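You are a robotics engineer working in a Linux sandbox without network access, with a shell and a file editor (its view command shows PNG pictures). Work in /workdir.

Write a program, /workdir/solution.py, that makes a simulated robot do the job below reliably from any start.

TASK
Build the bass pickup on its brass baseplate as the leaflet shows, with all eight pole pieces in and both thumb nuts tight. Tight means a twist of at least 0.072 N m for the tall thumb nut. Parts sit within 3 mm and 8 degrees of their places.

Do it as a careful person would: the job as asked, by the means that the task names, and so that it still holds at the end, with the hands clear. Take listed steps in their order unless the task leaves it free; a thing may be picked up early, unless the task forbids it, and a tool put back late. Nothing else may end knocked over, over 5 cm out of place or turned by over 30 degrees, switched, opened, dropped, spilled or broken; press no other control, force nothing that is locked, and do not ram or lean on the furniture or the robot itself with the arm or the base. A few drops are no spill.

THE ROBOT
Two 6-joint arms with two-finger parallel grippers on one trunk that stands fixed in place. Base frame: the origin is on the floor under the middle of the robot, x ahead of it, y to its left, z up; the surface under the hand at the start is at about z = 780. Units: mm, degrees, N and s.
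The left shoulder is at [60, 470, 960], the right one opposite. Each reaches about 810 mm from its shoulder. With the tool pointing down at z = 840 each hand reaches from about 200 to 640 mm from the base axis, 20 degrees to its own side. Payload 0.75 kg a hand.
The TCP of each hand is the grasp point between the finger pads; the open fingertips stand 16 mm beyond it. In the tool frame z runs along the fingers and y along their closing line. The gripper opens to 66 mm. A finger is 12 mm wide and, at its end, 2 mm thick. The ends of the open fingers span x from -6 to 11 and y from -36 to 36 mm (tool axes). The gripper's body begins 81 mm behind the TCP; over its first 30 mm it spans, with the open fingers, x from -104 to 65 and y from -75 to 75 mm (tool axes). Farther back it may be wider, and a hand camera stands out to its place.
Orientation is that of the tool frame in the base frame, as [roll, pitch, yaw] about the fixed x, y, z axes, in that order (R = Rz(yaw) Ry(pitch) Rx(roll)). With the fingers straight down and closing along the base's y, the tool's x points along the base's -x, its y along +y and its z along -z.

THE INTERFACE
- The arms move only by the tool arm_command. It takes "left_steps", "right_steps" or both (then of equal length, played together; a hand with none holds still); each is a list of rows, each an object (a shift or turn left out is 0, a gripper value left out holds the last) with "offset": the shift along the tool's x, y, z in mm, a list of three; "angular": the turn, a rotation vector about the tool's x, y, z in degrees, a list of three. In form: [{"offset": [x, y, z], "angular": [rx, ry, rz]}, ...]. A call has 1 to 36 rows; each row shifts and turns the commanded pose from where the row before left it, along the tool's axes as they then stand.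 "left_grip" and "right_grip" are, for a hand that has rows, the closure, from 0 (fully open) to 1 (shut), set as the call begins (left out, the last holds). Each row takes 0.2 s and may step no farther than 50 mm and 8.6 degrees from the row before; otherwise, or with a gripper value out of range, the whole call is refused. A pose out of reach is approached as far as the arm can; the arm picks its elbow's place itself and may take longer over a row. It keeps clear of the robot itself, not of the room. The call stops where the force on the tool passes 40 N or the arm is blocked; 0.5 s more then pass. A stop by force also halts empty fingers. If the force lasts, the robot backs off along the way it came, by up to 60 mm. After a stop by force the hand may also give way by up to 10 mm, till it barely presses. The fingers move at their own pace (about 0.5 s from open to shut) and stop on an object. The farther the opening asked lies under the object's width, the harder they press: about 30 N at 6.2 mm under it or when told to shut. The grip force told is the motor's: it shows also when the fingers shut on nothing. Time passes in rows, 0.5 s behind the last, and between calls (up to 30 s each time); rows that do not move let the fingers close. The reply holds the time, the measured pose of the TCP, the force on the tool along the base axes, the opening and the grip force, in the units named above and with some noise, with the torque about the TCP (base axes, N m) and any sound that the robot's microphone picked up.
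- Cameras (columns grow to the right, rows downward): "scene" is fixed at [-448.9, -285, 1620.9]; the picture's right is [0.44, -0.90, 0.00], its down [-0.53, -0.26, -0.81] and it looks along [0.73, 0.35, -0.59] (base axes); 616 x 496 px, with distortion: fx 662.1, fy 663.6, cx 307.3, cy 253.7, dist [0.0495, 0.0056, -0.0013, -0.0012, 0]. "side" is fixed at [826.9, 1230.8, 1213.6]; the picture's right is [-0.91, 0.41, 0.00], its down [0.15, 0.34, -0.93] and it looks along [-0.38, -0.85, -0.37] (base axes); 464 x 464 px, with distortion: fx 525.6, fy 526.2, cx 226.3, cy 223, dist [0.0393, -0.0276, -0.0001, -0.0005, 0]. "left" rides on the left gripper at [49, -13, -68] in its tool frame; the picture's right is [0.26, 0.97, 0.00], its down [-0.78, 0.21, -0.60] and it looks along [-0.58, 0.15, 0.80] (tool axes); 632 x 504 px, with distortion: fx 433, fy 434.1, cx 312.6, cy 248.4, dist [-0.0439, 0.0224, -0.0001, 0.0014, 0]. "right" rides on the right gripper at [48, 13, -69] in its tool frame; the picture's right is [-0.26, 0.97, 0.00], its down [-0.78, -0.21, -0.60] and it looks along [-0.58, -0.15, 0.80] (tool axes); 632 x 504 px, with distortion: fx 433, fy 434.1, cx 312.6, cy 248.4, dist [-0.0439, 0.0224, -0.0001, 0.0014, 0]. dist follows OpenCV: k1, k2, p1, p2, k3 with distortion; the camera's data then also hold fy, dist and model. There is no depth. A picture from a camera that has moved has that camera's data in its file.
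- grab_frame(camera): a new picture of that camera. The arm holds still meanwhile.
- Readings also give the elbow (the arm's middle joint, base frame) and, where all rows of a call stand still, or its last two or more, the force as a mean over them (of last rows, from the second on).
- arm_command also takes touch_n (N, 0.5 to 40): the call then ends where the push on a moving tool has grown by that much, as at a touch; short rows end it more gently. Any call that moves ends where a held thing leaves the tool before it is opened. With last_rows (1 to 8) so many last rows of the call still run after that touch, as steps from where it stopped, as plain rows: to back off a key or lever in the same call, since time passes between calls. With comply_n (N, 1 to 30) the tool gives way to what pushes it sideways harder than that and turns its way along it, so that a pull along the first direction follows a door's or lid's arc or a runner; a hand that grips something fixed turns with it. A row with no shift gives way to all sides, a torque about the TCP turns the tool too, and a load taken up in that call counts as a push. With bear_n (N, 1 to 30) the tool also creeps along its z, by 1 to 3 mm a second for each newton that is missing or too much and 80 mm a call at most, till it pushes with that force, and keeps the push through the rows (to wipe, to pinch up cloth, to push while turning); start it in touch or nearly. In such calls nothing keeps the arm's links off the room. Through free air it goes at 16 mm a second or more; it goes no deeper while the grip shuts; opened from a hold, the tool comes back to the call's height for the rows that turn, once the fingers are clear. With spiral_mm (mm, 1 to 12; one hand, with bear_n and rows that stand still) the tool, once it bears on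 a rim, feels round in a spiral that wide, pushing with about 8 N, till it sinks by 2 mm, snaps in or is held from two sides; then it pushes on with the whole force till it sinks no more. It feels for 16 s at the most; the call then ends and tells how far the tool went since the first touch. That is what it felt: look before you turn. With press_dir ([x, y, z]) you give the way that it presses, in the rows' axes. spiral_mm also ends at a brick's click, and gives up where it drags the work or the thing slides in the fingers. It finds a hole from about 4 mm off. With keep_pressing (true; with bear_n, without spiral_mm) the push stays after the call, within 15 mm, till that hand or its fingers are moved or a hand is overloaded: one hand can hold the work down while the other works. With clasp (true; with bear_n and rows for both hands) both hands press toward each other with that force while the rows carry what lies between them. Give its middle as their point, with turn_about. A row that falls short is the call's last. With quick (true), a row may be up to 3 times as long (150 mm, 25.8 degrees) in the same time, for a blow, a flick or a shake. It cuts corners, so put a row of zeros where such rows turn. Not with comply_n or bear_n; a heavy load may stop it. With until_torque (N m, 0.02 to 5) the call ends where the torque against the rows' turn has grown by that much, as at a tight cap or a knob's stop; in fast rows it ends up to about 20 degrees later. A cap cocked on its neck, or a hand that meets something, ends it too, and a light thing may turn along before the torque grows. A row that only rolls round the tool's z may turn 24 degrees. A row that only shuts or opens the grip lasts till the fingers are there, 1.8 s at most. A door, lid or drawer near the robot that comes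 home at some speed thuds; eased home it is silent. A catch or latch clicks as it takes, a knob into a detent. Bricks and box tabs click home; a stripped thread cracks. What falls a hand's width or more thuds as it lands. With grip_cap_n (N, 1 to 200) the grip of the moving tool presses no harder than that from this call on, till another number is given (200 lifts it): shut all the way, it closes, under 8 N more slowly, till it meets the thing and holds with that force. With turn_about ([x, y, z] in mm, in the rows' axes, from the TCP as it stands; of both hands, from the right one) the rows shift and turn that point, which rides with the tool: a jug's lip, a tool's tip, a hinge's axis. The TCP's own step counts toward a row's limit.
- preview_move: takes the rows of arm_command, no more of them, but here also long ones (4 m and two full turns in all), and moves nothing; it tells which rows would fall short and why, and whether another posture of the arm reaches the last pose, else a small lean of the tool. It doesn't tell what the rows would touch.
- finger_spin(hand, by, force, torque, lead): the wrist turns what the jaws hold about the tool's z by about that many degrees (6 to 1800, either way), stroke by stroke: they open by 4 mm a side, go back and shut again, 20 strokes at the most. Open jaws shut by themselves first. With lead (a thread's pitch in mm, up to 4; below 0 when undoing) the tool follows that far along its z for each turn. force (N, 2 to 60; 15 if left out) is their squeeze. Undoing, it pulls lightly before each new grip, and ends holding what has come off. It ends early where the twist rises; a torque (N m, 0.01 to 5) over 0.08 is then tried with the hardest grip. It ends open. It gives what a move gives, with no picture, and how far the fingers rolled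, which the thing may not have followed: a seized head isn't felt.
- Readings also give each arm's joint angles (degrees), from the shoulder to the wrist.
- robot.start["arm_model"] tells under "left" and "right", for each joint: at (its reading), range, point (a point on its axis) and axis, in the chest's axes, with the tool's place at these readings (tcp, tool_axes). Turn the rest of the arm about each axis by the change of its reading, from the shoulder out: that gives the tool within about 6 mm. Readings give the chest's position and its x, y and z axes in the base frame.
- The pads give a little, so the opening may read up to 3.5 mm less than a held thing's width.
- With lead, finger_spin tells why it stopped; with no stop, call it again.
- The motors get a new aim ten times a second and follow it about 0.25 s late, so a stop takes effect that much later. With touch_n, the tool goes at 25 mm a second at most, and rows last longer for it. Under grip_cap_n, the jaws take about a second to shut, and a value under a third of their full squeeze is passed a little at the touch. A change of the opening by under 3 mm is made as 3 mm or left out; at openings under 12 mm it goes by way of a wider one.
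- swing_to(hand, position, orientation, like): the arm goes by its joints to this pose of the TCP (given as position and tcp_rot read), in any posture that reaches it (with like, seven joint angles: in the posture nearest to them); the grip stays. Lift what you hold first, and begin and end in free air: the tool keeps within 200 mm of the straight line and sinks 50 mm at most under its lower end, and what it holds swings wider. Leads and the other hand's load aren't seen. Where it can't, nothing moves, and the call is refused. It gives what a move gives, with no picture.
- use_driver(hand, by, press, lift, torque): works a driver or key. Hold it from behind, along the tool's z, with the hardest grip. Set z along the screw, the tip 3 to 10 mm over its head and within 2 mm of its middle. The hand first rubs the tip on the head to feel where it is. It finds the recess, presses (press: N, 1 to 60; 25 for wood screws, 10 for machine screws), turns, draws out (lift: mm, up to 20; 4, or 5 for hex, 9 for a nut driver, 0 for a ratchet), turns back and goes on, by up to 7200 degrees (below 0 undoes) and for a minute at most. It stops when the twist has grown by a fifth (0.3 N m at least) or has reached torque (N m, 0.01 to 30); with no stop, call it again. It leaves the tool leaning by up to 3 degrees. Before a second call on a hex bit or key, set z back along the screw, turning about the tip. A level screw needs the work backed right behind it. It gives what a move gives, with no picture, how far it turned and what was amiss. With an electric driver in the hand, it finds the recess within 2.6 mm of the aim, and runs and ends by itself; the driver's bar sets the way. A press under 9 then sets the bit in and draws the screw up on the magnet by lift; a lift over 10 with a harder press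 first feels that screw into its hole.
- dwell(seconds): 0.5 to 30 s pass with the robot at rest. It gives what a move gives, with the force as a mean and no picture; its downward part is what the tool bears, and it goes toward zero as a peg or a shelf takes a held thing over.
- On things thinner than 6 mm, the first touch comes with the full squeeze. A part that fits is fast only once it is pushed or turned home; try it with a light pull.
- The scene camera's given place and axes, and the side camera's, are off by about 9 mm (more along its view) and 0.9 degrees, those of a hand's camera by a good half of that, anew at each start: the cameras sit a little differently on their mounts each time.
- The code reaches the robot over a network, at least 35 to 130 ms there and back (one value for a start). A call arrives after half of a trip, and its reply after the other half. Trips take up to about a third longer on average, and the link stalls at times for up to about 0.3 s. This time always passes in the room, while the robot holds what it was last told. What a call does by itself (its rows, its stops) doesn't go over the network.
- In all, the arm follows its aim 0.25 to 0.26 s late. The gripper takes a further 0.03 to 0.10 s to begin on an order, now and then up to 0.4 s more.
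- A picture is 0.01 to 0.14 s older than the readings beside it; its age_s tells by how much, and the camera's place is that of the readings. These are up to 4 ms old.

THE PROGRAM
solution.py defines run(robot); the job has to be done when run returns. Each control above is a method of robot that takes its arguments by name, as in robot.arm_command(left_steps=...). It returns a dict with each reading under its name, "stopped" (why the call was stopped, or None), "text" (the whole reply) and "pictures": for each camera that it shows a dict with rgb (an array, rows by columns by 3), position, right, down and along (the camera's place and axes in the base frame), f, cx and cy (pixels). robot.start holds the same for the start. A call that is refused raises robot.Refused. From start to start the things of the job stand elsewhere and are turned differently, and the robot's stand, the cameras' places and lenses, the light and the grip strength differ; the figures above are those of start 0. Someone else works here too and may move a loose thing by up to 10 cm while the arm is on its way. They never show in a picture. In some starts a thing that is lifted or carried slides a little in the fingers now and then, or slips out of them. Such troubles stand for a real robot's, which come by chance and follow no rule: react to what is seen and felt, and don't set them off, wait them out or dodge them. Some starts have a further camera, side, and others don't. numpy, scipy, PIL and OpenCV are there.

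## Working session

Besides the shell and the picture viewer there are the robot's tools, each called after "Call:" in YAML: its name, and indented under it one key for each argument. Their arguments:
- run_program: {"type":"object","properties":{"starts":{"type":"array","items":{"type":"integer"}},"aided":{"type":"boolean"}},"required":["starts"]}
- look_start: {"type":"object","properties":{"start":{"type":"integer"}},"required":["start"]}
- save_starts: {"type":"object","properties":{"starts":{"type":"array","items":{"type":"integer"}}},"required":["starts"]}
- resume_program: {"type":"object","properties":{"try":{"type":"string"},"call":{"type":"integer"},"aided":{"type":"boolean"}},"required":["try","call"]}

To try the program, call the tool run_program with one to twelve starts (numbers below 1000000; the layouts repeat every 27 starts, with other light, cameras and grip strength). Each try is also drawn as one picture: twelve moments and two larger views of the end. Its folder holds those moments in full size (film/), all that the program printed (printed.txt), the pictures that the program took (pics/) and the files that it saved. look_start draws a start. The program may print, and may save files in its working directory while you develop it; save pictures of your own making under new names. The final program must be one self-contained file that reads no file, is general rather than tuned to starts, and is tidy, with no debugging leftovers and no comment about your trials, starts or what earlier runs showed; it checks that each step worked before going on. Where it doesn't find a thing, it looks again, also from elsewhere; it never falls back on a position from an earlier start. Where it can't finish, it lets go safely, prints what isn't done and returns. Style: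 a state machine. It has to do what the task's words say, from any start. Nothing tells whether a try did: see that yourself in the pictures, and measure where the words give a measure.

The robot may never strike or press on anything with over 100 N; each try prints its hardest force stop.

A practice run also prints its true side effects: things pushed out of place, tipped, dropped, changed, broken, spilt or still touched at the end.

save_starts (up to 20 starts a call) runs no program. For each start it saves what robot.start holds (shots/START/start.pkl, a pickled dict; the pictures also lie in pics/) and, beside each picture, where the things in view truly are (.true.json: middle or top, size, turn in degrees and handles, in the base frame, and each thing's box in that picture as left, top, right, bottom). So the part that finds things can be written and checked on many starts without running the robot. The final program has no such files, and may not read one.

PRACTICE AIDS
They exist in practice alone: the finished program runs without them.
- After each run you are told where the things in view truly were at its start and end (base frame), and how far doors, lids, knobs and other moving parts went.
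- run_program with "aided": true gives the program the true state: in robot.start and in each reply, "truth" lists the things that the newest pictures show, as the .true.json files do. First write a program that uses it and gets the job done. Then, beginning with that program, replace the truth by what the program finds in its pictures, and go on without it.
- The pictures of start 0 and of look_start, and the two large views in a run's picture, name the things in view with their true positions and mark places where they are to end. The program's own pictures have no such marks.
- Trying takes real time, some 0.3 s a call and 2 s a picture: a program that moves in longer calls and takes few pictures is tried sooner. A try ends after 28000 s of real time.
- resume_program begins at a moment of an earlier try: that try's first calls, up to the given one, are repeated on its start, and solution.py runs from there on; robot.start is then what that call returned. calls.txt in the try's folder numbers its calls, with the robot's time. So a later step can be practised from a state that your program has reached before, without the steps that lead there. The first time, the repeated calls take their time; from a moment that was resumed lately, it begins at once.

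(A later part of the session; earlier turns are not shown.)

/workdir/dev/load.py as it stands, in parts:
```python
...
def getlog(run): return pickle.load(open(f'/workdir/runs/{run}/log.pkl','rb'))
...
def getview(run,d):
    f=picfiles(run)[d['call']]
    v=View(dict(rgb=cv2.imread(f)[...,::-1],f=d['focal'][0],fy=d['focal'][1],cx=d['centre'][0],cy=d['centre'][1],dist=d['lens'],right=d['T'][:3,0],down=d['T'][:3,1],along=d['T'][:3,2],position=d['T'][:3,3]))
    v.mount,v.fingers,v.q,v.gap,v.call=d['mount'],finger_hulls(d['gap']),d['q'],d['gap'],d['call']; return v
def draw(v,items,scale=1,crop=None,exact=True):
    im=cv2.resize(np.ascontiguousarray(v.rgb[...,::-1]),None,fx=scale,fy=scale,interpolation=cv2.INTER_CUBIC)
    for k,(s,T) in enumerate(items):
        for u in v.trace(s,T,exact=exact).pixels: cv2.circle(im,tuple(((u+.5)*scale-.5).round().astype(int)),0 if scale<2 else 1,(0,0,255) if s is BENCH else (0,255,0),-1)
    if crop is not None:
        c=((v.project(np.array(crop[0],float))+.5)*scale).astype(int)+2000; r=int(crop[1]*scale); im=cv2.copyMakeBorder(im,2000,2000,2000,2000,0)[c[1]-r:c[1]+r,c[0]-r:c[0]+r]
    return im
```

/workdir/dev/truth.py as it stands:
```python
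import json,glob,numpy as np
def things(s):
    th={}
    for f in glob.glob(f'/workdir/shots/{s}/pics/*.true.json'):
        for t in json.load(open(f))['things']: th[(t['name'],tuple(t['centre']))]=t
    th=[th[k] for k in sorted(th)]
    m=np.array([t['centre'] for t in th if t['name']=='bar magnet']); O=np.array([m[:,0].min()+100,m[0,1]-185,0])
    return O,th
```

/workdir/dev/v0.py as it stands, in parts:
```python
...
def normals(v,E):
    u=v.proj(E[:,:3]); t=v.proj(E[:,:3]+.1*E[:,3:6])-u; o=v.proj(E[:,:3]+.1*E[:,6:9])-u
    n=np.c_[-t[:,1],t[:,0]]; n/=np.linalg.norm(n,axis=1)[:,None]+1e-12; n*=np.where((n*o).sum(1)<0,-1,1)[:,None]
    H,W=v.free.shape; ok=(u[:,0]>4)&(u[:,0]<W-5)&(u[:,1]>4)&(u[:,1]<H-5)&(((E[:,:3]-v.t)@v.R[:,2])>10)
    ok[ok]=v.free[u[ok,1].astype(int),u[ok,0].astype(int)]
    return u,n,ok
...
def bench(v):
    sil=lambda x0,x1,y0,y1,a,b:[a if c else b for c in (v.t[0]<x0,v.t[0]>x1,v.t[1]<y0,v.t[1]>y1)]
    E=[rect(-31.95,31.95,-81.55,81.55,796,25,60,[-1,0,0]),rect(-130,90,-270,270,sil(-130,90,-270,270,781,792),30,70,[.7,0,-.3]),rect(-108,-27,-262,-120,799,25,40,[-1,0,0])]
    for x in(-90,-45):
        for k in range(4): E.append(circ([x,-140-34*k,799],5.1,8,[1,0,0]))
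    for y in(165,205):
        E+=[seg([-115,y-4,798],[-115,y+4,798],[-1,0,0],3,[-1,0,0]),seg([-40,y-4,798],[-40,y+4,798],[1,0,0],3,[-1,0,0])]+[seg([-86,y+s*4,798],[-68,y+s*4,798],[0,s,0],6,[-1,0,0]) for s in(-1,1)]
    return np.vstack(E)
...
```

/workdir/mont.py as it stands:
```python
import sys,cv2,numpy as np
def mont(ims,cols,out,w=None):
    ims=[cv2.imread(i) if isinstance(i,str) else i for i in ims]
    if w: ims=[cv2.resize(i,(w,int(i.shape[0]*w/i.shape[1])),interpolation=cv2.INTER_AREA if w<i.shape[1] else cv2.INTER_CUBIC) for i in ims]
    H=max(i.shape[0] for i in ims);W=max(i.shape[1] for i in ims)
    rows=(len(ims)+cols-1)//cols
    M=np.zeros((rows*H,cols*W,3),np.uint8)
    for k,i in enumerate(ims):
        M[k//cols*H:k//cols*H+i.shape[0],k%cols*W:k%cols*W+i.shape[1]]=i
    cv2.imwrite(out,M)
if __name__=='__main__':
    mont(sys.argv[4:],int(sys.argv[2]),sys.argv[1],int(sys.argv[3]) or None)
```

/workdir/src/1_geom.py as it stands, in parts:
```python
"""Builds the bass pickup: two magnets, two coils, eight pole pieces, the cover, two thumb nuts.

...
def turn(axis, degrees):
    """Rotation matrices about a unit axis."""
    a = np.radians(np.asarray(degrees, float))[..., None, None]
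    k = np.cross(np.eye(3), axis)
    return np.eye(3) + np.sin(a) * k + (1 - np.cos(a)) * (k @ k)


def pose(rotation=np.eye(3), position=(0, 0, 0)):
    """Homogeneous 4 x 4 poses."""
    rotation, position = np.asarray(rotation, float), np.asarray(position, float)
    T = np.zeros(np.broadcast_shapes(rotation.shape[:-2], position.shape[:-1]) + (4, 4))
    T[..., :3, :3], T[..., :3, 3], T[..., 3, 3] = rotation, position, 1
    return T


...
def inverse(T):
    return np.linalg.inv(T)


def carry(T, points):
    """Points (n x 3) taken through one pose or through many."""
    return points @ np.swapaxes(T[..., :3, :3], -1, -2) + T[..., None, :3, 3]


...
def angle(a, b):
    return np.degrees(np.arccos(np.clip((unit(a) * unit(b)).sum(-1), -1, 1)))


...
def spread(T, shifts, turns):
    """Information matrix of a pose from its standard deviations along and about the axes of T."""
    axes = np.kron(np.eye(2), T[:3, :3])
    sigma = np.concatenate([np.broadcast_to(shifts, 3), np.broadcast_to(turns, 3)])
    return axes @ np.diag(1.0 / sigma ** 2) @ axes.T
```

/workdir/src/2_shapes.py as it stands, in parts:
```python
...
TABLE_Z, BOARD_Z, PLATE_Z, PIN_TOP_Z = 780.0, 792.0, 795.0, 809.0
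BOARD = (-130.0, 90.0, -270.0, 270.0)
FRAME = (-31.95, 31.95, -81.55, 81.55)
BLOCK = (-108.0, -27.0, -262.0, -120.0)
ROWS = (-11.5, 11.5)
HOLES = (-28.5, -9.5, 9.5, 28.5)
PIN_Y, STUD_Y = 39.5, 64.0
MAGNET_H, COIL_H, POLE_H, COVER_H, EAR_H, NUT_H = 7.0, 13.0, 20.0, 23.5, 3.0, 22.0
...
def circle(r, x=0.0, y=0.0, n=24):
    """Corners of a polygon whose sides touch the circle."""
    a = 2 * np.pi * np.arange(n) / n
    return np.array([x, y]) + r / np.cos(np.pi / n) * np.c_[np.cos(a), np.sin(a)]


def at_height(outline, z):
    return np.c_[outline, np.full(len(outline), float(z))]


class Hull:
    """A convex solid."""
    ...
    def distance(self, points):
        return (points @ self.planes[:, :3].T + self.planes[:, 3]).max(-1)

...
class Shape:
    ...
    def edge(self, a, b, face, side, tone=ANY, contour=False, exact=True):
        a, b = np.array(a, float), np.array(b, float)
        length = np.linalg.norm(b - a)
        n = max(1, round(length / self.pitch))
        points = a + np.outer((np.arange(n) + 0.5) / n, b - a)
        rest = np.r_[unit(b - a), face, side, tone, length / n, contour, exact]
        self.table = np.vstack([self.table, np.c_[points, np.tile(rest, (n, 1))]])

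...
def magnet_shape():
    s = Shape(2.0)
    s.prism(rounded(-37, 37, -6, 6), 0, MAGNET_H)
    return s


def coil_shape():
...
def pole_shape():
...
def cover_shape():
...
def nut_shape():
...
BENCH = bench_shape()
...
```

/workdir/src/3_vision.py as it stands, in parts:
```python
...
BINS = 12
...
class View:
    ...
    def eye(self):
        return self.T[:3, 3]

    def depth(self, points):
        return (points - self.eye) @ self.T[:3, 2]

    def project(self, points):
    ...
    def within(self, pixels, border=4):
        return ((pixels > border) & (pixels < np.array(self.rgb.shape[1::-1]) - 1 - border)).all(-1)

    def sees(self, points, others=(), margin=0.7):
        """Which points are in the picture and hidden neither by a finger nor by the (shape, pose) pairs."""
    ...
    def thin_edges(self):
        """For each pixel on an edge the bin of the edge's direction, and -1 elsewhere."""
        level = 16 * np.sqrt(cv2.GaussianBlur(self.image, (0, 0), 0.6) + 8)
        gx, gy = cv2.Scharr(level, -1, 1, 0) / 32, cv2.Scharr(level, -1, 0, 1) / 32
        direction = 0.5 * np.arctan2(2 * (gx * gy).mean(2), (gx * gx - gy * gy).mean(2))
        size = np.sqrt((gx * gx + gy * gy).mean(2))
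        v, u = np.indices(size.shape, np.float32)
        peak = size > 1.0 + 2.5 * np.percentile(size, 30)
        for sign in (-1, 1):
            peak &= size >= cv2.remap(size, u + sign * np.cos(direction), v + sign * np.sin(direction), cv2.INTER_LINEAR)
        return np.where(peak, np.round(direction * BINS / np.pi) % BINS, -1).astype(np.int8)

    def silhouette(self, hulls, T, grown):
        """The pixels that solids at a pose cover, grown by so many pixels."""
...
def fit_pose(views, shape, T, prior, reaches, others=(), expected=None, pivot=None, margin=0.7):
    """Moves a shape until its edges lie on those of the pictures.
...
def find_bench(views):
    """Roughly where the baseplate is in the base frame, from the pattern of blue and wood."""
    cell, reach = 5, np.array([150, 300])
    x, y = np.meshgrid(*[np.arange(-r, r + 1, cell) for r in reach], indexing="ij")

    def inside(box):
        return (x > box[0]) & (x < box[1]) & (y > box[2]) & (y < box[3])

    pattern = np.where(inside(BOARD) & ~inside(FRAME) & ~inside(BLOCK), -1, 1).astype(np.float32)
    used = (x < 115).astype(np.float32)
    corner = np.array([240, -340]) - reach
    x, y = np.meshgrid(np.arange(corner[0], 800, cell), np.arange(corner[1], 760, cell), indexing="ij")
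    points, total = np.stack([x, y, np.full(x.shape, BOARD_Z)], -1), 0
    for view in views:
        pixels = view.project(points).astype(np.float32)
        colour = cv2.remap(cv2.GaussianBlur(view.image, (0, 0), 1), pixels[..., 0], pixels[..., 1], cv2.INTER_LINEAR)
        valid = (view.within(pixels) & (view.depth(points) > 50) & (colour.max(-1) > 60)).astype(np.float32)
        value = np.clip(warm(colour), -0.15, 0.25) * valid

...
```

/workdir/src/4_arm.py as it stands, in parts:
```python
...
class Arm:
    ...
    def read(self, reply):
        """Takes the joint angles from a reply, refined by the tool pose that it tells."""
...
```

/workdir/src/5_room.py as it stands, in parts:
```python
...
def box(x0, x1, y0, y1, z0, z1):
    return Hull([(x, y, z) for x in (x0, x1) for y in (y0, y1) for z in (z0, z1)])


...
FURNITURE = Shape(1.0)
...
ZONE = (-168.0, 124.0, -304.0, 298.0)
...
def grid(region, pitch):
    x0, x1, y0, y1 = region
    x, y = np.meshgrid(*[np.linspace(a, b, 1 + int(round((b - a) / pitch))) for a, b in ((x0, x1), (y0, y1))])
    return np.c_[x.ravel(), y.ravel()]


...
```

View /workdir/v/a.png

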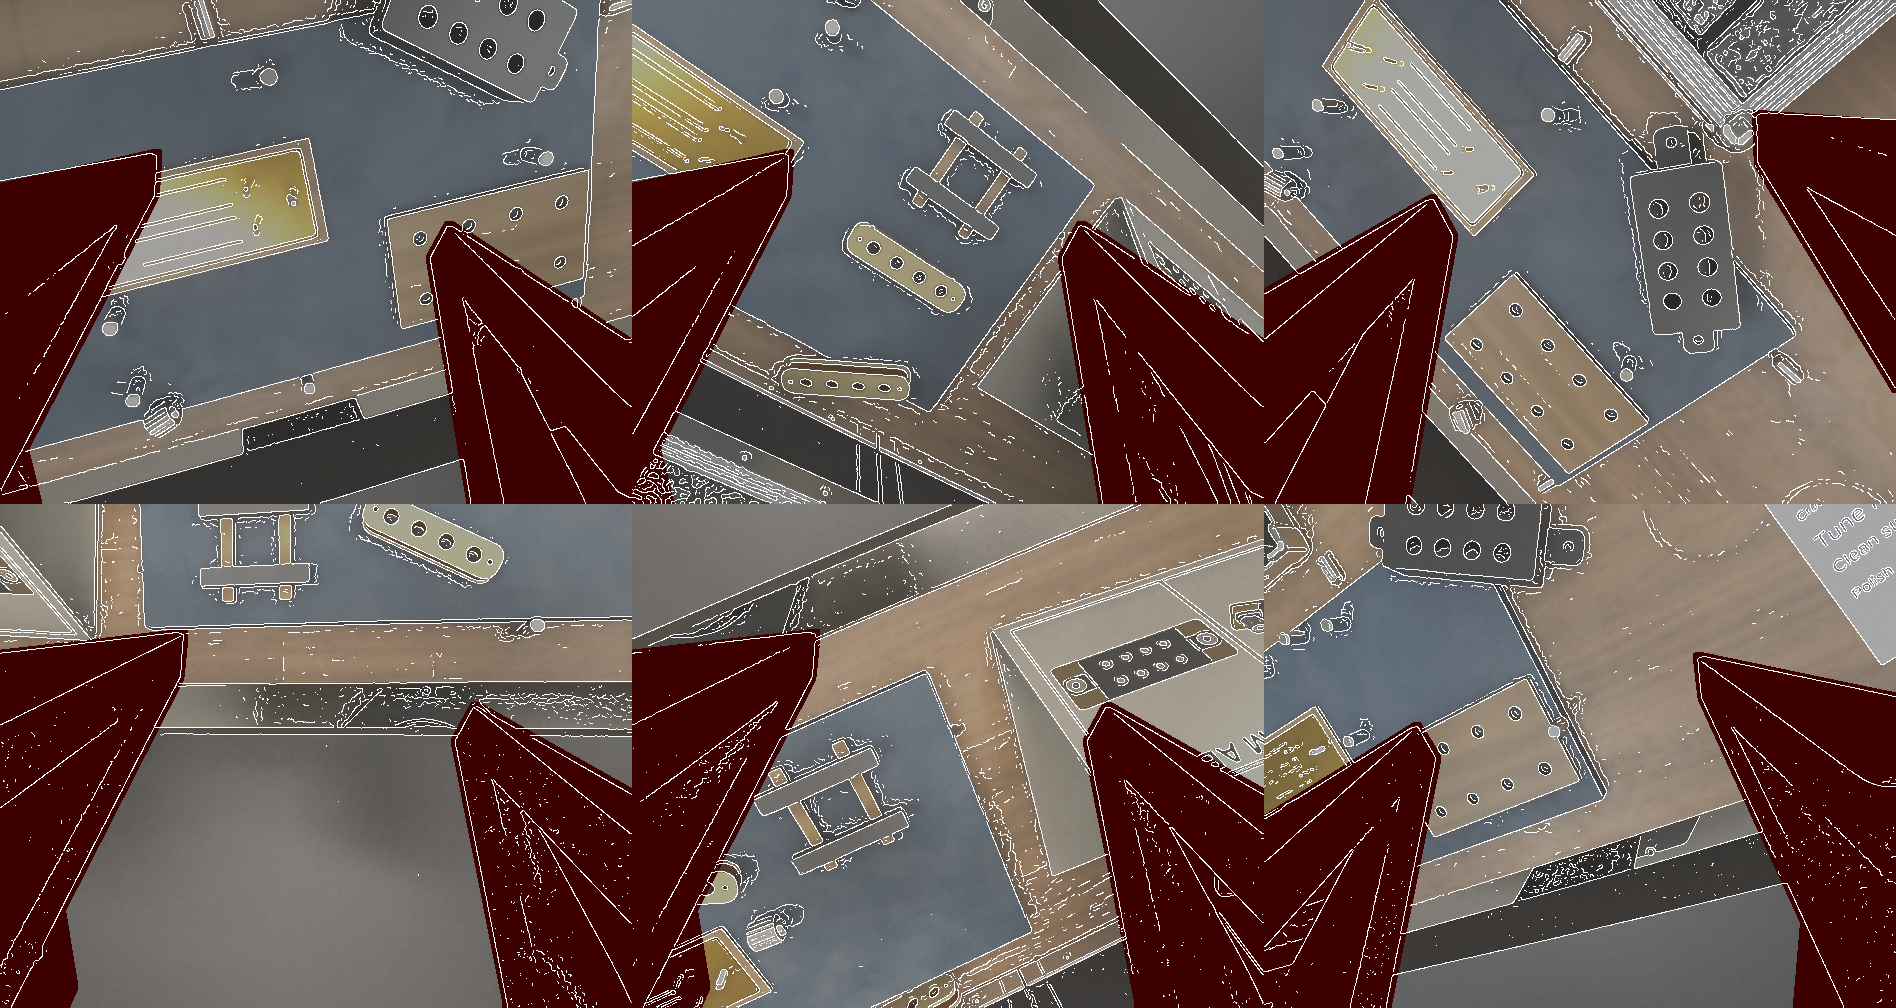

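```bash
cd /workdir && sed -i 's/peak = size > 1.0 + 2.5 \* np.percentile(size, 30)/peak = size > 1.8 + 2.5 * np.percentile(size, 30)/' src/3_vision.py && cat > src/6_parts.py <<'EOF'


# ---------------------------------------------------------------- parts and where they lie

class Kind:
    """A sort of part. Its frame has its origin in the middle of its underside when it is fitted.

    rests are the ways it can lie, each with the span of turns about the vertical that differ.
    """

    def __init__(self, name, shape, pitch, rests, seats):
        self.name, self.shape, self.pitch, self.rests = name, shape, pitch, rests
        self.seats = [pose(turn(Z, 90), seat) for seat in seats]
        self.middle = Z * shape.corners[:, 2].max() / 2
        self.radius = np.linalg.norm(shape.corners - self.middle, axis=1).max()
        self.round = rests[0][1] == 0

    def centre(self, T):
        return carry(T, self.middle[None])[..., 0, :]

    def resting(self, rest, states):
        """Poses for states (x, y, turn, height of the ground), tilted where they overhang the board's edge."""
        corners = (self.shape.corners - self.middle) @ rest.T
        height = -corners[:, 2].min()
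        foot = corners[corners[:, 2] < 0.3 - height]
        foot = foot[np.unique((foot[:, :2] @ circle(1, n=12).T).argmax(0))]
        R, centres = turn(Z, states[:, 2]), states[:, [0, 1, 3]] + height * Z
        beyond = np.maximum(states[:, [0, 0, 1, 1]] * [-1, 1, -1, 1] - np.multiply(BOARD, [-1, 1, -1, 1]), 0)
        out, over = np.array([-X, X, -Y, Y])[beyond.argmax(1)], beyond.max(1)
        extent = (np.einsum("ni,nij->nj", out, R) @ foot.T).max(1)
        leaning = np.flatnonzero((states[:, 3] == TABLE_Z) & (extent > np.maximum(over, 8)))
        tilts = np.arcsin(np.minimum((BOARD_Z - TABLE_Z) / (over + extent)[leaning], 0.7))
        tilt = Rotation.from_rotvec(np.cross(Z, out[leaning]) * tilts[:, None]).as_matrix()
        R[leaning] = tilt @ R[leaning]
        centres[leaning, 2] = BOARD_Z - over[leaning] * np.tan(tilts) + height / np.cos(tilts)
        return pose(R @ rest, centres - R @ rest @ self.middle)


UPRIGHT, ON_SIDE, ON_HEAD = np.eye(3), turn(X, 90), turn(X, 180)
SEAT_Z = PLATE_Z + MAGNET_H
MAGNET = Kind("magnet", magnet_shape(), 4, [(UPRIGHT, 180), (ON_SIDE, 180)], [(x, 0, PLATE_Z) for x in ROWS])
COIL = Kind("coil", coil_shape(), 5, [(UPRIGHT, 180), (ON_SIDE, 180)], [(x, 0, SEAT_Z) for x in ROWS])
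POLE = Kind("pole piece", pole_shape(), 3, [(UPRIGHT, 0), (ON_SIDE, 180)], [(x, y, SEAT_Z) for x in ROWS for y in HOLES])
COVER = Kind("cover", cover_shape(), 6, [(UPRIGHT, 180)], [(0, 0, PLATE_Z)])
NUT = Kind("thumb nut", nut_shape(), 4, [(UPRIGHT, 0), (ON_HEAD, 0), (ON_SIDE, 360)],
           [(0, y, PLATE_Z + EAR_H) for y in (-STUD_Y, STUD_Y)])
ORDER = (MAGNET, COIL, POLE, COVER, NUT)
GROUNDS = [(BOARD, BOARD_Z), (BLOCK, 799), ((-115, -40, 161, 209), 798), (FRAME, PLATE_Z + 1)]


class Part:
    """A part, its pose on the bench and, once it is fitted, its seat."""

    def __init__(self, kind, T):
        self.kind, self.T, self.seat = kind, T, None

    @property
    def centre(self):
        return self.kind.centre(self.T)

    def hulls(self):
        return [Hull(carry(self.T, hull.corners)) for hull in self.kind.shape.hulls]


def occluders(parts):
    return [(FURNITURE, np.eye(4))] + [(part.kind.shape, part.T) for part in parts]


def level(T):
    """Whether one of the axes of a pose is vertical."""
    return np.abs(T[2, :3]).max() > np.cos(np.radians(2.5))


def fit_part(views, kind, T, parts, reaches, give=3.0):
    """Fits a resting part: free to slide and turn, and to rise and tilt only if it is not level."""
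    centre = kind.centre(T)
    prior = spread(np.eye(4), [give, give, 0.1 if level(T) else 0.3], [0.05, 0.05, 2] if level(T) else [0.7, 0.7, 2])
    views = [view for view in views if view.within(view.project(centre), -kind.radius * view.focal[0] / view.depth(centre))]
    near = [part for part in parts if np.linalg.norm(part.centre - centre) < part.kind.radius + kind.radius + 40]
    return fit_pose(views, kind.shape, T, prior, reaches, occluders(near) + [(BENCH, np.eye(4))], pivot=centre)


class Clues:
    """The edges of a picture that neither the bench nor a known part explains."""

    def __init__(self, view, parts):
        self.view, self.edges = view, view.thin_edges()
        self.blind = view.silhouette(view.fingers, view.T @ inverse(view.mount), 3)
        trace = view.trace(BENCH, np.eye(4), exact=False)
        along = trace.normals[:, ::-1] * [-1, 1] * (0.6 * trace.lengths * view.focal[0] / view.depth(trace.points))[:, None]
        strokes = np.round(np.stack([trace.pixels - along, trace.pixels + along], 1)).astype(np.int32)
        for b in range(BINS):
            mask = cv2.polylines(np.zeros(self.edges.shape, np.uint8), list(strokes[(trace.bins() - b + 1) % BINS < 3]), False, 1, 3)
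            self.edges[(mask > 0) & (self.edges == b)] = -1
        self.explain(parts)

    def explain(self, parts):
        for part in parts:
            self.blind |= self.view.silhouette(part.kind.shape.hulls, part.T, 3)
        self.edges[self.blind] = -1
        self.distances = None

    def busy(self, points, radius):
        """How much edge there is round each point, in radii; nan where the point is not seen."""
        sums, pixels = cv2.integral((self.edges >= 0).astype(np.uint8)), self.view.project(points)
        size = radius * self.view.focal[0] / np.maximum(self.view.depth(points), 30)
        (u0, v0), (u1, v1) = (np.clip(pixels + s * size[:, None], 0, self.edges.shape[::-1]).astype(int).T for s in (-1, 1))
        u, v = np.clip(pixels, 0, np.array(self.edges.shape[::-1]) - 1).astype(int).T
        seen = self.view.within(pixels, -size[:, None] / 2) & (~self.blind[v, u] | (radius > 20))
        return np.where(seen, (sums[v1, u1] - sums[v0, u1] - sums[v1, u0] + sums[v0, u0]) / size, np.nan)

    def support(self, rows, poses, tolerance):
        """For each pose, the samples that lie on an edge less a share of all that should."""
        if self.distances is None:
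            self.distances = np.array([np.minimum(cv2.distanceTransform(
                ((self.edges < 0) | ((self.edges - b + 1) % BINS > 2)).astype(np.uint8), cv2.DIST_L2, 3), 99).round()
                for b in range(BINS)], np.uint8)
        eyes = np.einsum("ni,nij->nj", self.view.eye - poses[:, :3, 3], poses[:, :3, :3])
        first, second = (eyes @ rows[:, k:k + 3].T > (rows[:, :3] * rows[:, k:k + 3]).sum(1) for k in (6, 9))
        shown = np.where(rows[:, 16] > 0, first != second, first | second)
        points = carry(poses, rows[:, :3])[shown]
        pixels = self.view.project(points)
        along = self.view.project(carry(poses, rows[:, :3] + rows[:, 3:6])[shown]) - pixels
        bins = np.round(np.arctan2(along[:, 0], -along[:, 1]) * BINS / np.pi).astype(int) % BINS
        u, v = np.clip(pixels + 0.5, 0, np.array(self.edges.shape[::-1]) - 1).astype(int).T
        reach = 1 + tolerance * self.view.focal[0] / np.maximum(self.view.depth(points), 30)
        hits = np.maximum(1 - (self.distances[bins, v, u] / reach) ** 2, 0) - 0.4
        return np.bincount(np.nonzero(shown)[0], hits * (self.view.within(pixels) & ~self.blind[v, u]), len(poses))


def best_apart(states, scores, cell, each, count):
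    """The best states, with no more than a few from each cell of the bench."""
    order = np.argsort(-scores)[:40 * count]
    taken, kept = {}, []
    for k, key in zip(order, map(tuple, states[order, :2] // cell)):
        taken[key] = taken.get(key, 0) + 1
        if taken[key] <= each and scores[k] > 0:
            kept.append(k)
    return kept[:count]


def guesses(clues, kind, region, parts, count):
    """The resting poses in a region that the unexplained edges support most, best first."""
    def scores(rest, states, samples, tolerance):
        rows = kind.shape.table[kind.shape.table[:, 17] > 0]
        rows, total = rows[np.random.default_rng(0).permutation(len(rows))[:samples]], np.zeros(len(states))
        for batch in np.array_split(np.arange(len(states)), 1 + len(states) // 4000):
            poses = kind.resting(rest, states[batch])
            for clue in clues:
                near = clue.view.within(clue.view.project(poses[:, :3, 3]), -kind.radius)
                total[batch[near]] += clue.support(rows, poses[near], tolerance)
        return total

    plane = grid(region, kind.pitch)
    grounds = GROUNDS + [(np.c_[h.low, h.high].ravel(), h.high[2]) for p in parts if p.seat is not None and not p.kind.round
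                         for h in [max(p.hulls(), key=lambda hull: hull.high[2])]]
    spots = np.vstack([at_height(plane[~inside(BOARD, plane, -2)], TABLE_Z)] + [at_height(plane[inside(b, plane)], z) for b, z in grounds])
    busy = np.array([clue.busy(spots + kind.middle, kind.radius) for clue in clues])
    spots = spots[np.nansum(busy, 0) > 1.6 * np.isfinite(busy).sum(0)]
    found, turn_pitch = [], min(np.degrees(1.2 * kind.pitch / kind.radius), 20)
    for rest, span in kind.rests:
        turns = np.arange(0, max(span, 1), turn_pitch)
        states = np.insert(np.repeat(spots, len(turns), 0), 2, np.tile(turns, len(spots)), 1)
        step = np.array([kind.pitch, kind.pitch, turn_pitch if span else 0, 0])
        moves = np.unique((np.indices((3, 3, 3, 1)).reshape(4, -1).T - 1) * step, axis=0)
        states = states[best_apart(states, scores(rest, states, 90 if kind.round else 50, 0.8 * kind.pitch), kind.radius, 6, 60 + 20 * count)]
        for fraction in (0.5, 0.25) if len(states) else ():
            tried = states[:, None] + fraction * moves
            values = scores(rest, tried.reshape(-1, 4), 160, 0.8 * fraction * kind.pitch).reshape(len(states), -1)
            states, values = tried[np.arange(len(states)), values.argmax(1)], values.max(1)
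        if len(states):
            found += zip(values, kind.resting(rest, states))
    chosen = []
    for value, T in sorted(found, key=lambda f: -f[0]):
        rivals = [np.linalg.norm(kind.centre(T) - kind.centre(other)) < 12 and other[:3, 2] for other in chosen]
        rivals = [axis for axis in rivals if axis is not False and axis is not np.False_]
        if value > 0 and len(rivals) < 3 and all(angle(axis, T[:3, 2]) > 30 for axis in rivals):
            chosen.append(T)
    return chosen[:6 + 3 * count]


def find_parts(views, wanted, region, parts):
    """New parts in a region; wanted tells how many of each kind at the most."""
    clues, found = [Clues(view, parts) for view in views], []
    for kind in (COVER, COIL, MAGNET, NUT, POLE):
        if wanted.get(kind):
            fits = [fit_part(views, kind, T, parts + found, (5, 3, 2)) for T in guesses(clues, kind, region, parts, wanted[kind])]
            new = []
            for fit in sorted(fits, key=lambda f: -f.merit):
                part = Part(kind, fit.T)
                free = all(hull.distance(part.centre) > 3 for other in parts + found + new for hull in other.hulls())
                note("candidate", kind.name, part.centre, fit.T[:3, 2], fit.seen, fit.share, free)  #dev
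                if free and fit.share > 0.6 and fit.merit > 8 and len(new) < wanted[kind]:
                    new.append(part)
            for clue in clues:
                clue.explain(new)
            found += new
    return found
EOF
python - <<'EOF'
p='/workdir/src/3_vision.py'; s=open(p).read()
s=s.replace('''    x, y = np.meshgrid(*[np.arange(-r, r + 1, cell) for r in reach], indexing="ij")

    def inside(box):
        return (x > box[0]) & (x < box[1]) & (y > box[2]) & (y < box[3])

    pattern = np.where(inside(BOARD) & ~inside(FRAME) & ~inside(BLOCK), -1, 1).astype(np.float32)
    used = (x < 115).astype(np.float32)
''','''    plane = np.stack(np.meshgrid(*[np.arange(-r, r + 1, cell) for r in reach], indexing="ij"), -1)
    pattern = np.where(inside(BOARD, plane) & ~inside(FRAME, plane) & ~inside(BLOCK, plane), -1, 1).astype(np.float32)
    used = (plane[..., 0] < 115).astype(np.float32)
''')
open(p,'w').write(s)
p='/workdir/src/2_shapes.py'; s=open(p).read()
s=s.replace('''def at_height(''','''def inside(region, points, grown=0.0):
    """Which points lie over a rectangle (x0, x1, y0, y1)."""
    return ((points[..., :2] > np.array(region[0:4:2]) - grown) & (points[..., :2] < np.array(region[1:4:2]) + grown)).all(-1)


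def at_height(''')
open(p,'w').write(s)
EOF
cat > dev/d2.py <<'EOF'
exec(open('dev/load.py').read())
NAMES={'magnet':'bar magnet','coil':'pickup coil','pole piece':'pole piece','cover':'pickup cover','thumb nut':'tall thumb nut'}
V='-v' in sys.argv
for run in [a for a in sys.argv[1:] if a[0]!='-']:
    s=int(run.split('start')[1]); O,th=things(s if s<40 else s%27)
    C=[]
    def note(w,*a):
        if w=='candidate': C.append(a)
    views=[getview(run,d) for d in [e for e in getlog(run) if e[0]=='survey'][0][2]]
    t=time.process_time(); P=find_parts(views,{k:len(k.seats) for k in ORDER},ZONE,[]); print('==',run,len(views),'views',len(P),'parts, cpu %.1f'%(time.process_time()-t))
    def near(name,c):
        t=min([t for t in th if t['name']==NAMES[name]],key=lambda t:np.linalg.norm(t['centre']-O-c)); return t,c-(t['centre']-O)
    for k in ORDER:
        good=[];bad=[]
        for name,c,ax,seen,share,free in C:
            if name!=k.name: continue
            t,d=near(name,c); took=any(np.allclose(p.centre,c) for p in P); tilt=angle(ax,Z)
            terr=abs(tilt-t['tilt']) if k in (NUT,COVER) else min(abs(tilt-t['tilt']),abs(180-tilt-t['tilt']))
            ok=np.linalg.norm(d)<2.5 and terr<6
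            if took and ok: good.append('%.2f/%d'%(share,seen))
            elif took: print('   WRONG',name,c,d,'tilt %.0f vs %d'%(tilt,t['tilt']),'%.2f/%d'%(share,seen))
            elif not ok: bad.append((share,seen,free))
            if V: print('      ',name,c,d,'tilt %.0f/%d'%(tilt,t['tilt']),'%.2f/%d'%(share,seen),free,took)
        print('  ',k.name,'MISSING' if len(good)<len(k.seats) else '',*good,'| rivals',*['%.2f/%d%s'%(a,b,'' if f else 'x') for a,b,f in bad[:4]])
EOF
python dev/d2.py 006_start{19,1,3,9,10}
```

```text
== 006_start19 12 views 14 parts, cpu 75.4
   magnet  0.92/514 0.83/545 | rivals 0.66/359 0.71/42 0.55/42 0.56/36x
   coil  0.88/956 0.76/812 | rivals 0.57/918x 0.51/754x 0.31/59 0.42/633x
   pole piece MISSING 0.76/422 0.75/398 0.78/349 0.74/393 0.78/290 0.73/255 0.61/462 | rivals 0.59/54 0.50/78 0.43/23
   cover  0.89/1637 | rivals 0.53/1748x
   thumb nut  0.75/301 0.62/365 | rivals 0.64/299x 0.57/317x 0.52/327x 0.32/71
== 006_start1 13 views 15 parts, cpu 90.0
   magnet  0.94/805 0.88/690 | rivals 0.56/485x 0.56/73 0.54/97 0.45/244x
   coil  0.96/1316 0.76/726 | rivals 0.57/729x 0.34/270x 0.38/541 0.36/574
   pole piece  0.86/400 0.80/461 0.84/398 0.80/372 0.79/378 0.77/376 0.89/245 0.80/228 | rivals 0.76/55 0.65/57x 0.55/102 0.55/22x
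   cover  0.92/1637 | rivals
   thumb nut  0.71/424 0.80/274 | rivals 0.59/426x 0.58/440x 0.62/255x 0.52/262x
== 006_start3 11 views 15 parts, cpu 68.6
   magnet  0.94/763 0.91/727 | rivals 0.53/689x 0.49/719x
   coil  0.95/951 0.90/680 | rivals 0.59/1003x 0.58/697x 0.33/133x 0.45/722x
   pole piece  0.78/382 0.74/385 0.73/327 0.78/270 0.80/235 0.76/248 0.68/216 0.61/160 | rivals 0.55/124x 0.62/37x 0.49/152x 0.47/94
   cover  0.87/1502 | rivals 0.54/1495x
   WRONG thumb nut [-106.15   51.24  801.08] [ 1.85 -3.76  0.08] tilt 90 vs 90 0.65/254
   thumb nut MISSING 0.72/260 | rivals 0.59/196 0.42/196
== 006_start9 12 views 14 parts, cpu 88.3
   magnet  0.91/750 0.83/667 | rivals 0.84/147x 0.60/242x 0.68/81x 0.49/205x
   coil  0.93/1115 0.91/1094 | rivals 0.59/1166x
   pole piece  0.86/441 0.80/393 0.72/470 0.79/349 0.73/390 0.82/240 0.69/342 0.64/264 | rivals 0.62/276 0.41/374x
   cover  0.89/1104 | rivals
   thumb nut MISSING 0.69/448 | rivals 0.62/389x
== 006_start10 11 views 14 parts, cpu 83.9
   magnet  0.94/738 0.88/736 | rivals 0.50/695x 0.49/697x
   coil  0.96/1017 0.95/1032 | rivals 0.64/1025x
   pole piece MISSING 0.78/555 0.76/426 0.73/369 0.78/304 0.73/324 0.74/211 0.69/217 | rivals
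   cover  0.91/1024 | rivals
   thumb nut  0.76/501 0.80/344 | rivals 0.63/522x 0.58/473x 0.49/420x
```

```bash
cd /workdir && python -m cProfile -s tottime dev/d2.py 006_start19 | head -32 | cut -c1-150; python -c "import numpy, cv2; print(numpy.__version__, cv2.__version__, cv2.getNumThreads())"; env | grep -i thread; cat runs/006_start19/printed.txt | tail -2
```

```text
== 006_start19 12 views 14 parts, cpu 83.1
   magnet  0.92/514 0.83/545 | rivals 0.66/359 0.71/42 0.55/42 0.56/36x
   coil  0.88/956 0.76/812 | rivals 0.57/918x 0.51/754x 0.31/59 0.42/633x
   pole piece MISSING 0.76/422 0.75/398 0.78/349 0.74/393 0.78/290 0.73/255 0.61/462 | rivals 0.59/54 0.50/78 0.43/23
   cover  0.89/1637 | rivals 0.53/1748x
   thumb nut  0.75/301 0.62/365 | rivals 0.64/299x 0.57/317x 0.52/327x 0.32/71
         2247501 function calls (2231640 primitive calls) in 44.348 seconds

   Ordered by: internal time

   ncalls  tottime  percall  cumtime  percall filename:lineno(function)
     3144   12.537    0.004   39.709    0.013 6_parts.py:112(support)
    14811    9.755    0.001   12.436    0.001 3_vision.py:40(project)
    27577    6.227    0.000    6.271    0.000 1_geom.py:48(carry)
    72702    3.588    0.000    3.588    0.000 {method 'reduce' of 'numpy.ufunc' objects}
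    44433    1.870    0.000    2.224    0.000 3_vision.py:42(<genexpr>)
    33142    1.371    0.000    1.371    0.000 _methods.py:98(_clip)
      720    1.160    0.002    1.160    0.002 {distanceTransform}
     7530    1.121    0.000    4.079    0.001 3_vision.py:49(within)
     3416    1.008    0.000    1.008    0.000 {method 'nonzero' of 'numpy.ndarray' objects}
     5166    0.975    0.000    0.977    0.000 3_vision.py:37(depth)
     9432    0.783    0.000    0.810    0.000 6_parts.py:119(<genexpr>)
    20316    0.458    0.000    0.881    0.000 2_shapes.py:53(hides)
    15352    0.402    0.000    0.417    0.000 shape_base.py:380(stack)
    18879    0.242    0.000    0.242    0.000 {method 'astype' of 'numpy.ndarray' objects}
      272    0.189    0.001    0.428    0.002 6_parts.py:21(resting)
       30    0.184    0.006   41.133    1.371 6_parts.py:144(scores)
       12    0.141    0.012    0.362    0.030 3_vision.py:99(thin_edges)
     3424    0.130    0.000    0.130    0.000 {built-in method numpy._core._multiarray_umath.c_einsum}
      525    0.097    0.000    0.218    0.000 3_vision.py:77(nearest_edges)
      726    0.096    0.000    0.996    0.001 3_vision.py:52(sees)
       12    0.095    0.008    0.095    0.008 {imread}
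2.3.5 4.12.0 2
 [ 0.07  0.69  0.07 -0.03  0.31 -0.2 ]] 176.3
calls 94 cpu 7 wall 295
```

```bash
cd /workdir && python - <<'EOF'
p='src/6_parts.py'; s=open(p).read()
old=s[s.index("class Clues:"):s.index("def find_parts(")]
new='''class Clues:
    """The edges of a picture that neither the bench nor a known part explains, without the lens's distortion."""

    def __init__(self, view, parts):
        self.view = copy.copy(view)
        self.K = np.array([[view.focal[0], 0, view.centre[0]], [0, view.focal[1], view.centre[1]], Z])
        self.view.image, self.view.lens = cv2.undistort(view.image, self.K, view.lens), np.zeros(5)
        view, self.edges = self.view, self.view.thin_edges()
        self.blind = view.silhouette(view.fingers, view.T @ inverse(view.mount), 3)
        self.blind[:3] = self.blind[-3:] = self.blind[:, :3] = self.blind[:, -3:] = True
        trace = view.trace(BENCH, np.eye(4), exact=False)
        along = trace.normals[:, ::-1] * [-1, 1] * (0.6 * trace.lengths * view.focal[0] / view.depth(trace.points))[:, None]
        strokes = np.round(np.stack([trace.pixels - along, trace.pixels + along], 1)).astype(np.int32)
        for b in range(BINS):
            mask = cv2.polylines(np.zeros(self.edges.shape, np.uint8), list(strokes[(trace.bins() - b + 1) % BINS < 3]), False, 1, 3)
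            self.edges[(mask > 0) & (self.edges == b)] = -1
        self.distances = np.array([np.minimum(8 * cv2.distanceTransform(
            ((self.edges < 0) | ((self.edges - b + 1) % BINS > 2)).astype(np.uint8), cv2.DIST_L2, 3), 254) for b in range(BINS)], np.uint8)
        self.explain(parts)

    def explain(self, parts):
        for part in parts:
            self.blind |= self.view.silhouette(part.kind.shape.hulls, part.T, 3)
        self.edges[self.blind], self.distances[:, self.blind] = -1, 255

    def busy(self, points, radius):
        """How much edge there is round each point, in radii; nan where the point is not seen."""
        sums, pixels = cv2.integral((self.edges >= 0).astype(np.uint8)), self.view.project(points)
        size = radius * self.view.focal[0] / np.maximum(self.view.depth(points), 30)
        (u0, v0), (u1, v1) = (np.clip(pixels + s * size[:, None], 0, self.edges.shape[::-1]).astype(int).T for s in (-1, 1))
        u, v = np.clip(pixels, 0, np.array(self.edges.shape[::-1]) - 1).astype(int).T
        seen = self.view.within(pixels, -size[:, None] / 2) & (~self.blind[v, u] | (radius > 20))
        return np.where(seen, (sums[v1, u1] - sums[v0, u1] - sums[v1, u0] + sums[v0, u0]) / size, np.nan)

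    def support(self, rows, poses, tolerance):
        """For each pose, the samples that lie on an edge less a share of all that should."""
        eyes = np.einsum("ni,nij->nj", self.view.eye - poses[:, :3, 3], poses[:, :3, :3])
        M, rows = (self.K @ inverse(self.view.T)[:3] @ poses).astype(np.float32), rows.T.astype(np.float32)
        first, second = (eyes[:, None].astype(np.float32) @ rows[k:k + 3] > (rows[:3] * rows[k:k + 3]).sum(0) for k in (6, 9))
        shown = ((first != second) | (first & (rows[16] == 0)))[:, 0]
        (x, y, z), (dx, dy, dz) = np.swapaxes(M[..., :3] @ rows[:3] + M[..., 3:], 0, 1), np.swapaxes(M[..., :3] @ rows[3:6], 0, 1)
        z, (height, width) = np.maximum(z, 30), self.edges.shape
        u, v = x / z, y / z
        bins = (np.arctan2(dx - u * dz, v * dz - dy) * np.float32(BINS / np.pi) + (BINS + 0.5)).astype(np.int32) % BINS
        u, v = np.clip(u + 0.5, 0, width - 1).astype(np.int32), np.clip(v + 0.5, 0, height - 1).astype(np.int32)
        distance = self.distances.take((bins * height + v) * width + u)
        hits = np.maximum(0.6 - (distance / (8 + np.float32(8 * tolerance * self.K[0, 0]) / z)) ** 2, -0.4)
        return (hits * (shown & (distance < 255))).sum(1)


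def best_apart(states, scores, cell, each, count):
    """The best states, with no more than a few from each cell of the bench."""
    order = np.argsort(-scores)[:40 * count]
    taken, kept = {}, []
    for k, key in zip(order, map(tuple, states[order, :2] // cell)):
        taken[key] = taken.get(key, 0) + 1
        if taken[key] <= each and scores[k] > 0:
            kept.append(k)
    return kept[:count]


def guesses(clues, kind, region, parts, count):
    """The resting poses in a region that the unexplained edges support most, best first."""
    table = np.random.default_rng(0).permutation(kind.shape.table[kind.shape.table[:, 17] > 0])

    def scores(rest, states, samples, tolerance):
        total = np.zeros(len(states))
        for batch in np.array_split(np.arange(len(states)), 1 + len(states) * samples // 60000):
            poses = kind.resting(rest, states[batch])
            for clue in clues:
                near = clue.view.within(clue.view.project(poses[:, :3, 3]), -kind.radius)
                if near.any():
                    total[batch[near]] += clue.support(table[:samples], poses[near], tolerance)
        return total

    plane = grid(region, kind.pitch)
    tops = [max(part.hulls(), key=lambda hull: hull.high[2]) for part in parts if part.seat is not None and not part.kind.round]
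    grounds = GROUNDS + [(np.c_[top.low, top.high].ravel(), top.high[2]) for top in tops]
    spots = np.vstack([at_height(plane[~inside(BOARD, plane, -2)], TABLE_Z)] + [at_height(plane[inside(b, plane)], z) for b, z in grounds])
    busy = np.array([clue.busy(spots + kind.middle, kind.radius) for clue in clues])
    spots = spots[np.nansum(busy, 0) > 2.2 * np.isfinite(busy).sum(0)]
    found, turn_pitch = [], min(np.degrees(1.5 * kind.pitch / kind.radius), 20)
    for rest, span in kind.rests:
        turns = np.arange(0, max(span, 1), turn_pitch)
        states = np.insert(np.repeat(spots, len(turns), 0), 2, np.tile(turns, len(spots)), 1)
        moves = np.unique((np.indices((3, 3, 3, 1)).reshape(4, -1).T - 1) * [kind.pitch, kind.pitch, turn_pitch * bool(span), 0], axis=0)
        note("states", kind.name, len(spots), len(states))  #dev
        if len(states) > 8000:
            states = states[np.argsort(-scores(rest, states, 50 if kind.round else 20, kind.pitch))[:8000]]
        states = states[best_apart(states, scores(rest, states, 130, 0.8 * kind.pitch), kind.radius, 6, 40 + 20 * count)]
        if len(states):
            for fraction in (0.5, 0.25):
                tried = states[:, None] + fraction * moves
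                values = scores(rest, tried.reshape(-1, 4), 200, 0.8 * fraction * kind.pitch).reshape(len(states), -1)
                states, values = tried[np.arange(len(states)), values.argmax(1)], values.max(1)
            found += zip(values, kind.resting(rest, states))
    chosen = []
    for value, T in sorted(found, key=lambda f: -f[0]):
        rivals = [other for other in chosen if np.linalg.norm(kind.centre(T) - kind.centre(other)) < 12]
        if value > 0 and len(rivals) < 3 and all(angle(other[:3, 2], T[:3, 2]) > 30 for other in rivals):
            chosen.append(T)
    return chosen[:6 + 3 * count]


'''
s=s.replace(old,new); open(p,'w').write(s)
EOF
sed -i "s/        if w=='candidate': C.append(a)/        if w=='candidate': C.append(a)\n        elif V: print(w,*a)/" dev/d2.py
python -m cProfile -s tottime dev/d2.py 006_start19 | head -22 | cut -c1-150;  python dev/d2.py -v 006_start19 | grep states
```

```text
== 006_start19 12 views 13 parts, cpu 8.0
   magnet  0.92/514 0.83/545 | rivals 0.63/561x 0.62/45 0.49/512x 0.37/125x
   coil  0.88/956 0.77/812 | rivals 0.57/918x 0.55/1007x 0.52/749x 0.42/633x
   WRONG pole piece [ 118.59 -139.27  784.77] [ 50.59 -74.27 -17.23] tilt 90 vs 0 0.64/67
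   pole piece MISSING 0.76/422 0.76/398 0.74/393 0.79/290 0.61/462 | rivals 0.53/140x 0.51/261 0.32/22x
   cover  0.89/1637 | rivals 0.54/1749x
   thumb nut  0.75/301 0.61/365 | rivals 0.63/298x 0.58/313x 0.48/366 0.47/338x
         2239588 function calls (2223868 primitive calls) in 8.747 seconds

   Ordered by: internal time

   ncalls  tottime  percall  cumtime  percall filename:lineno(function)
     4520    2.497    0.001    4.034    0.001 6_parts.py:117(support)
    78047    0.818    0.000    0.818    0.000 {method 'reduce' of 'numpy.ufunc' objects}
     4520    0.597    0.000    0.597    0.000 {method 'take' of 'numpy.ndarray' objects}
    13560    0.533    0.000    0.570    0.000 6_parts.py:121(<genexpr>)
    10509    0.420    0.000    0.639    0.000 3_vision.py:40(project)
    17454    0.387    0.000    0.752    0.000 2_shapes.py:53(hides)
      144    0.217    0.002    0.217    0.002 {distanceTransform}
       12    0.204    0.017    0.429    0.036 3_vision.py:99(thin_edges)
       12    0.152    0.013    0.936    0.078 6_parts.py:86(__init__)
      490    0.150    0.000    0.374    0.001 6_parts.py:21(resting)
states cover 5495 142870
states coil 5026 100520
states coil 5026 100520
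states magnet 5503 110060
states magnet 5503 110060
states thumb nut 1800 1800
states thumb nut 1800 1800
states thumb nut 1800 32400
states pole piece 1934 1934
states pole piece 1934 17406
```

```bash
cd /workdir && python dev/d2.py -v 006_start19 | grep pole; cat > dev/d3.py <<'EOF'
exec(open('dev/load.py').read())
run=sys.argv[1]; s=int(run.split('start')[1]); O,th=things(s)
views=[getview(run,d) for d in [e for e in getlog(run) if e[0]=='survey'][0][2]]
ims=[]
for t in th:
    if t['name'] in('pole piece','tall thumb nut'):
        c=np.array(t['centre'])-O; k=POLE if t['name'][0]=='p' else NUT
        vs=[v for v in views if v.sees(c[None])[0]]
        print(t['name'],c,t['tilt'],len(vs))
        row=[draw(v,[],4,(c,24)) for v in vs[:4]]
        ims+=row+[np.zeros((192,192,3),np.uint8)]*(4-len(row))
mont(ims,8,'v/a.png',None)
EOF
python dev/d3.py 006_start19
```

```text
states pole piece 1934 1934
states pole piece 1934 17406
       pole piece [  -8.04 -220.27  802.27] [-0.04 -0.27  0.27] tilt 0/0 0.76/422 True True
       pole piece [ 68.29 -64.9  802.21] [0.29 0.1  0.21] tilt 0/0 0.76/398 True True
       pole piece [-98.36  61.26 802.31] [-0.36  0.26  0.31] tilt 0/0 0.74/393 True True
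       pole piece [-135.06  -48.09  790.24] [-0.06 -0.09  0.24] tilt 0/0 0.79/290 True True
       pole piece [-46.2   56.27 802.22] [-0.2   0.27  0.22] tilt 0/0 0.61/462 True True
   WRONG pole piece [ 118.59 -139.27  784.77] [ 50.59 -74.27 -17.23] tilt 90 vs 0 0.64/67
       pole piece [ 118.59 -139.27  784.77] [ 50.59 -74.27 -17.23] tilt 90/0 0.64/67 True True
       pole piece [117.63 156.5  784.79] [163.63 100.5  -17.21] tilt 90/0 0.53/140 False False
       pole piece [102.55 -42.58 784.76] [ 0.55 -2.58 -0.24] tilt 90/90 0.51/261 True False
       pole piece [ 117.98 -142.35  784.79] [ 49.98 -77.35 -17.21] tilt 90/0 0.32/22 False False
   pole piece MISSING 0.76/422 0.76/398 0.74/393 0.79/290 0.61/462 | rivals 0.53/140x 0.51/261 0.32/22xbash:  4014 Killed                     python dev/d3.py 006_start19
```

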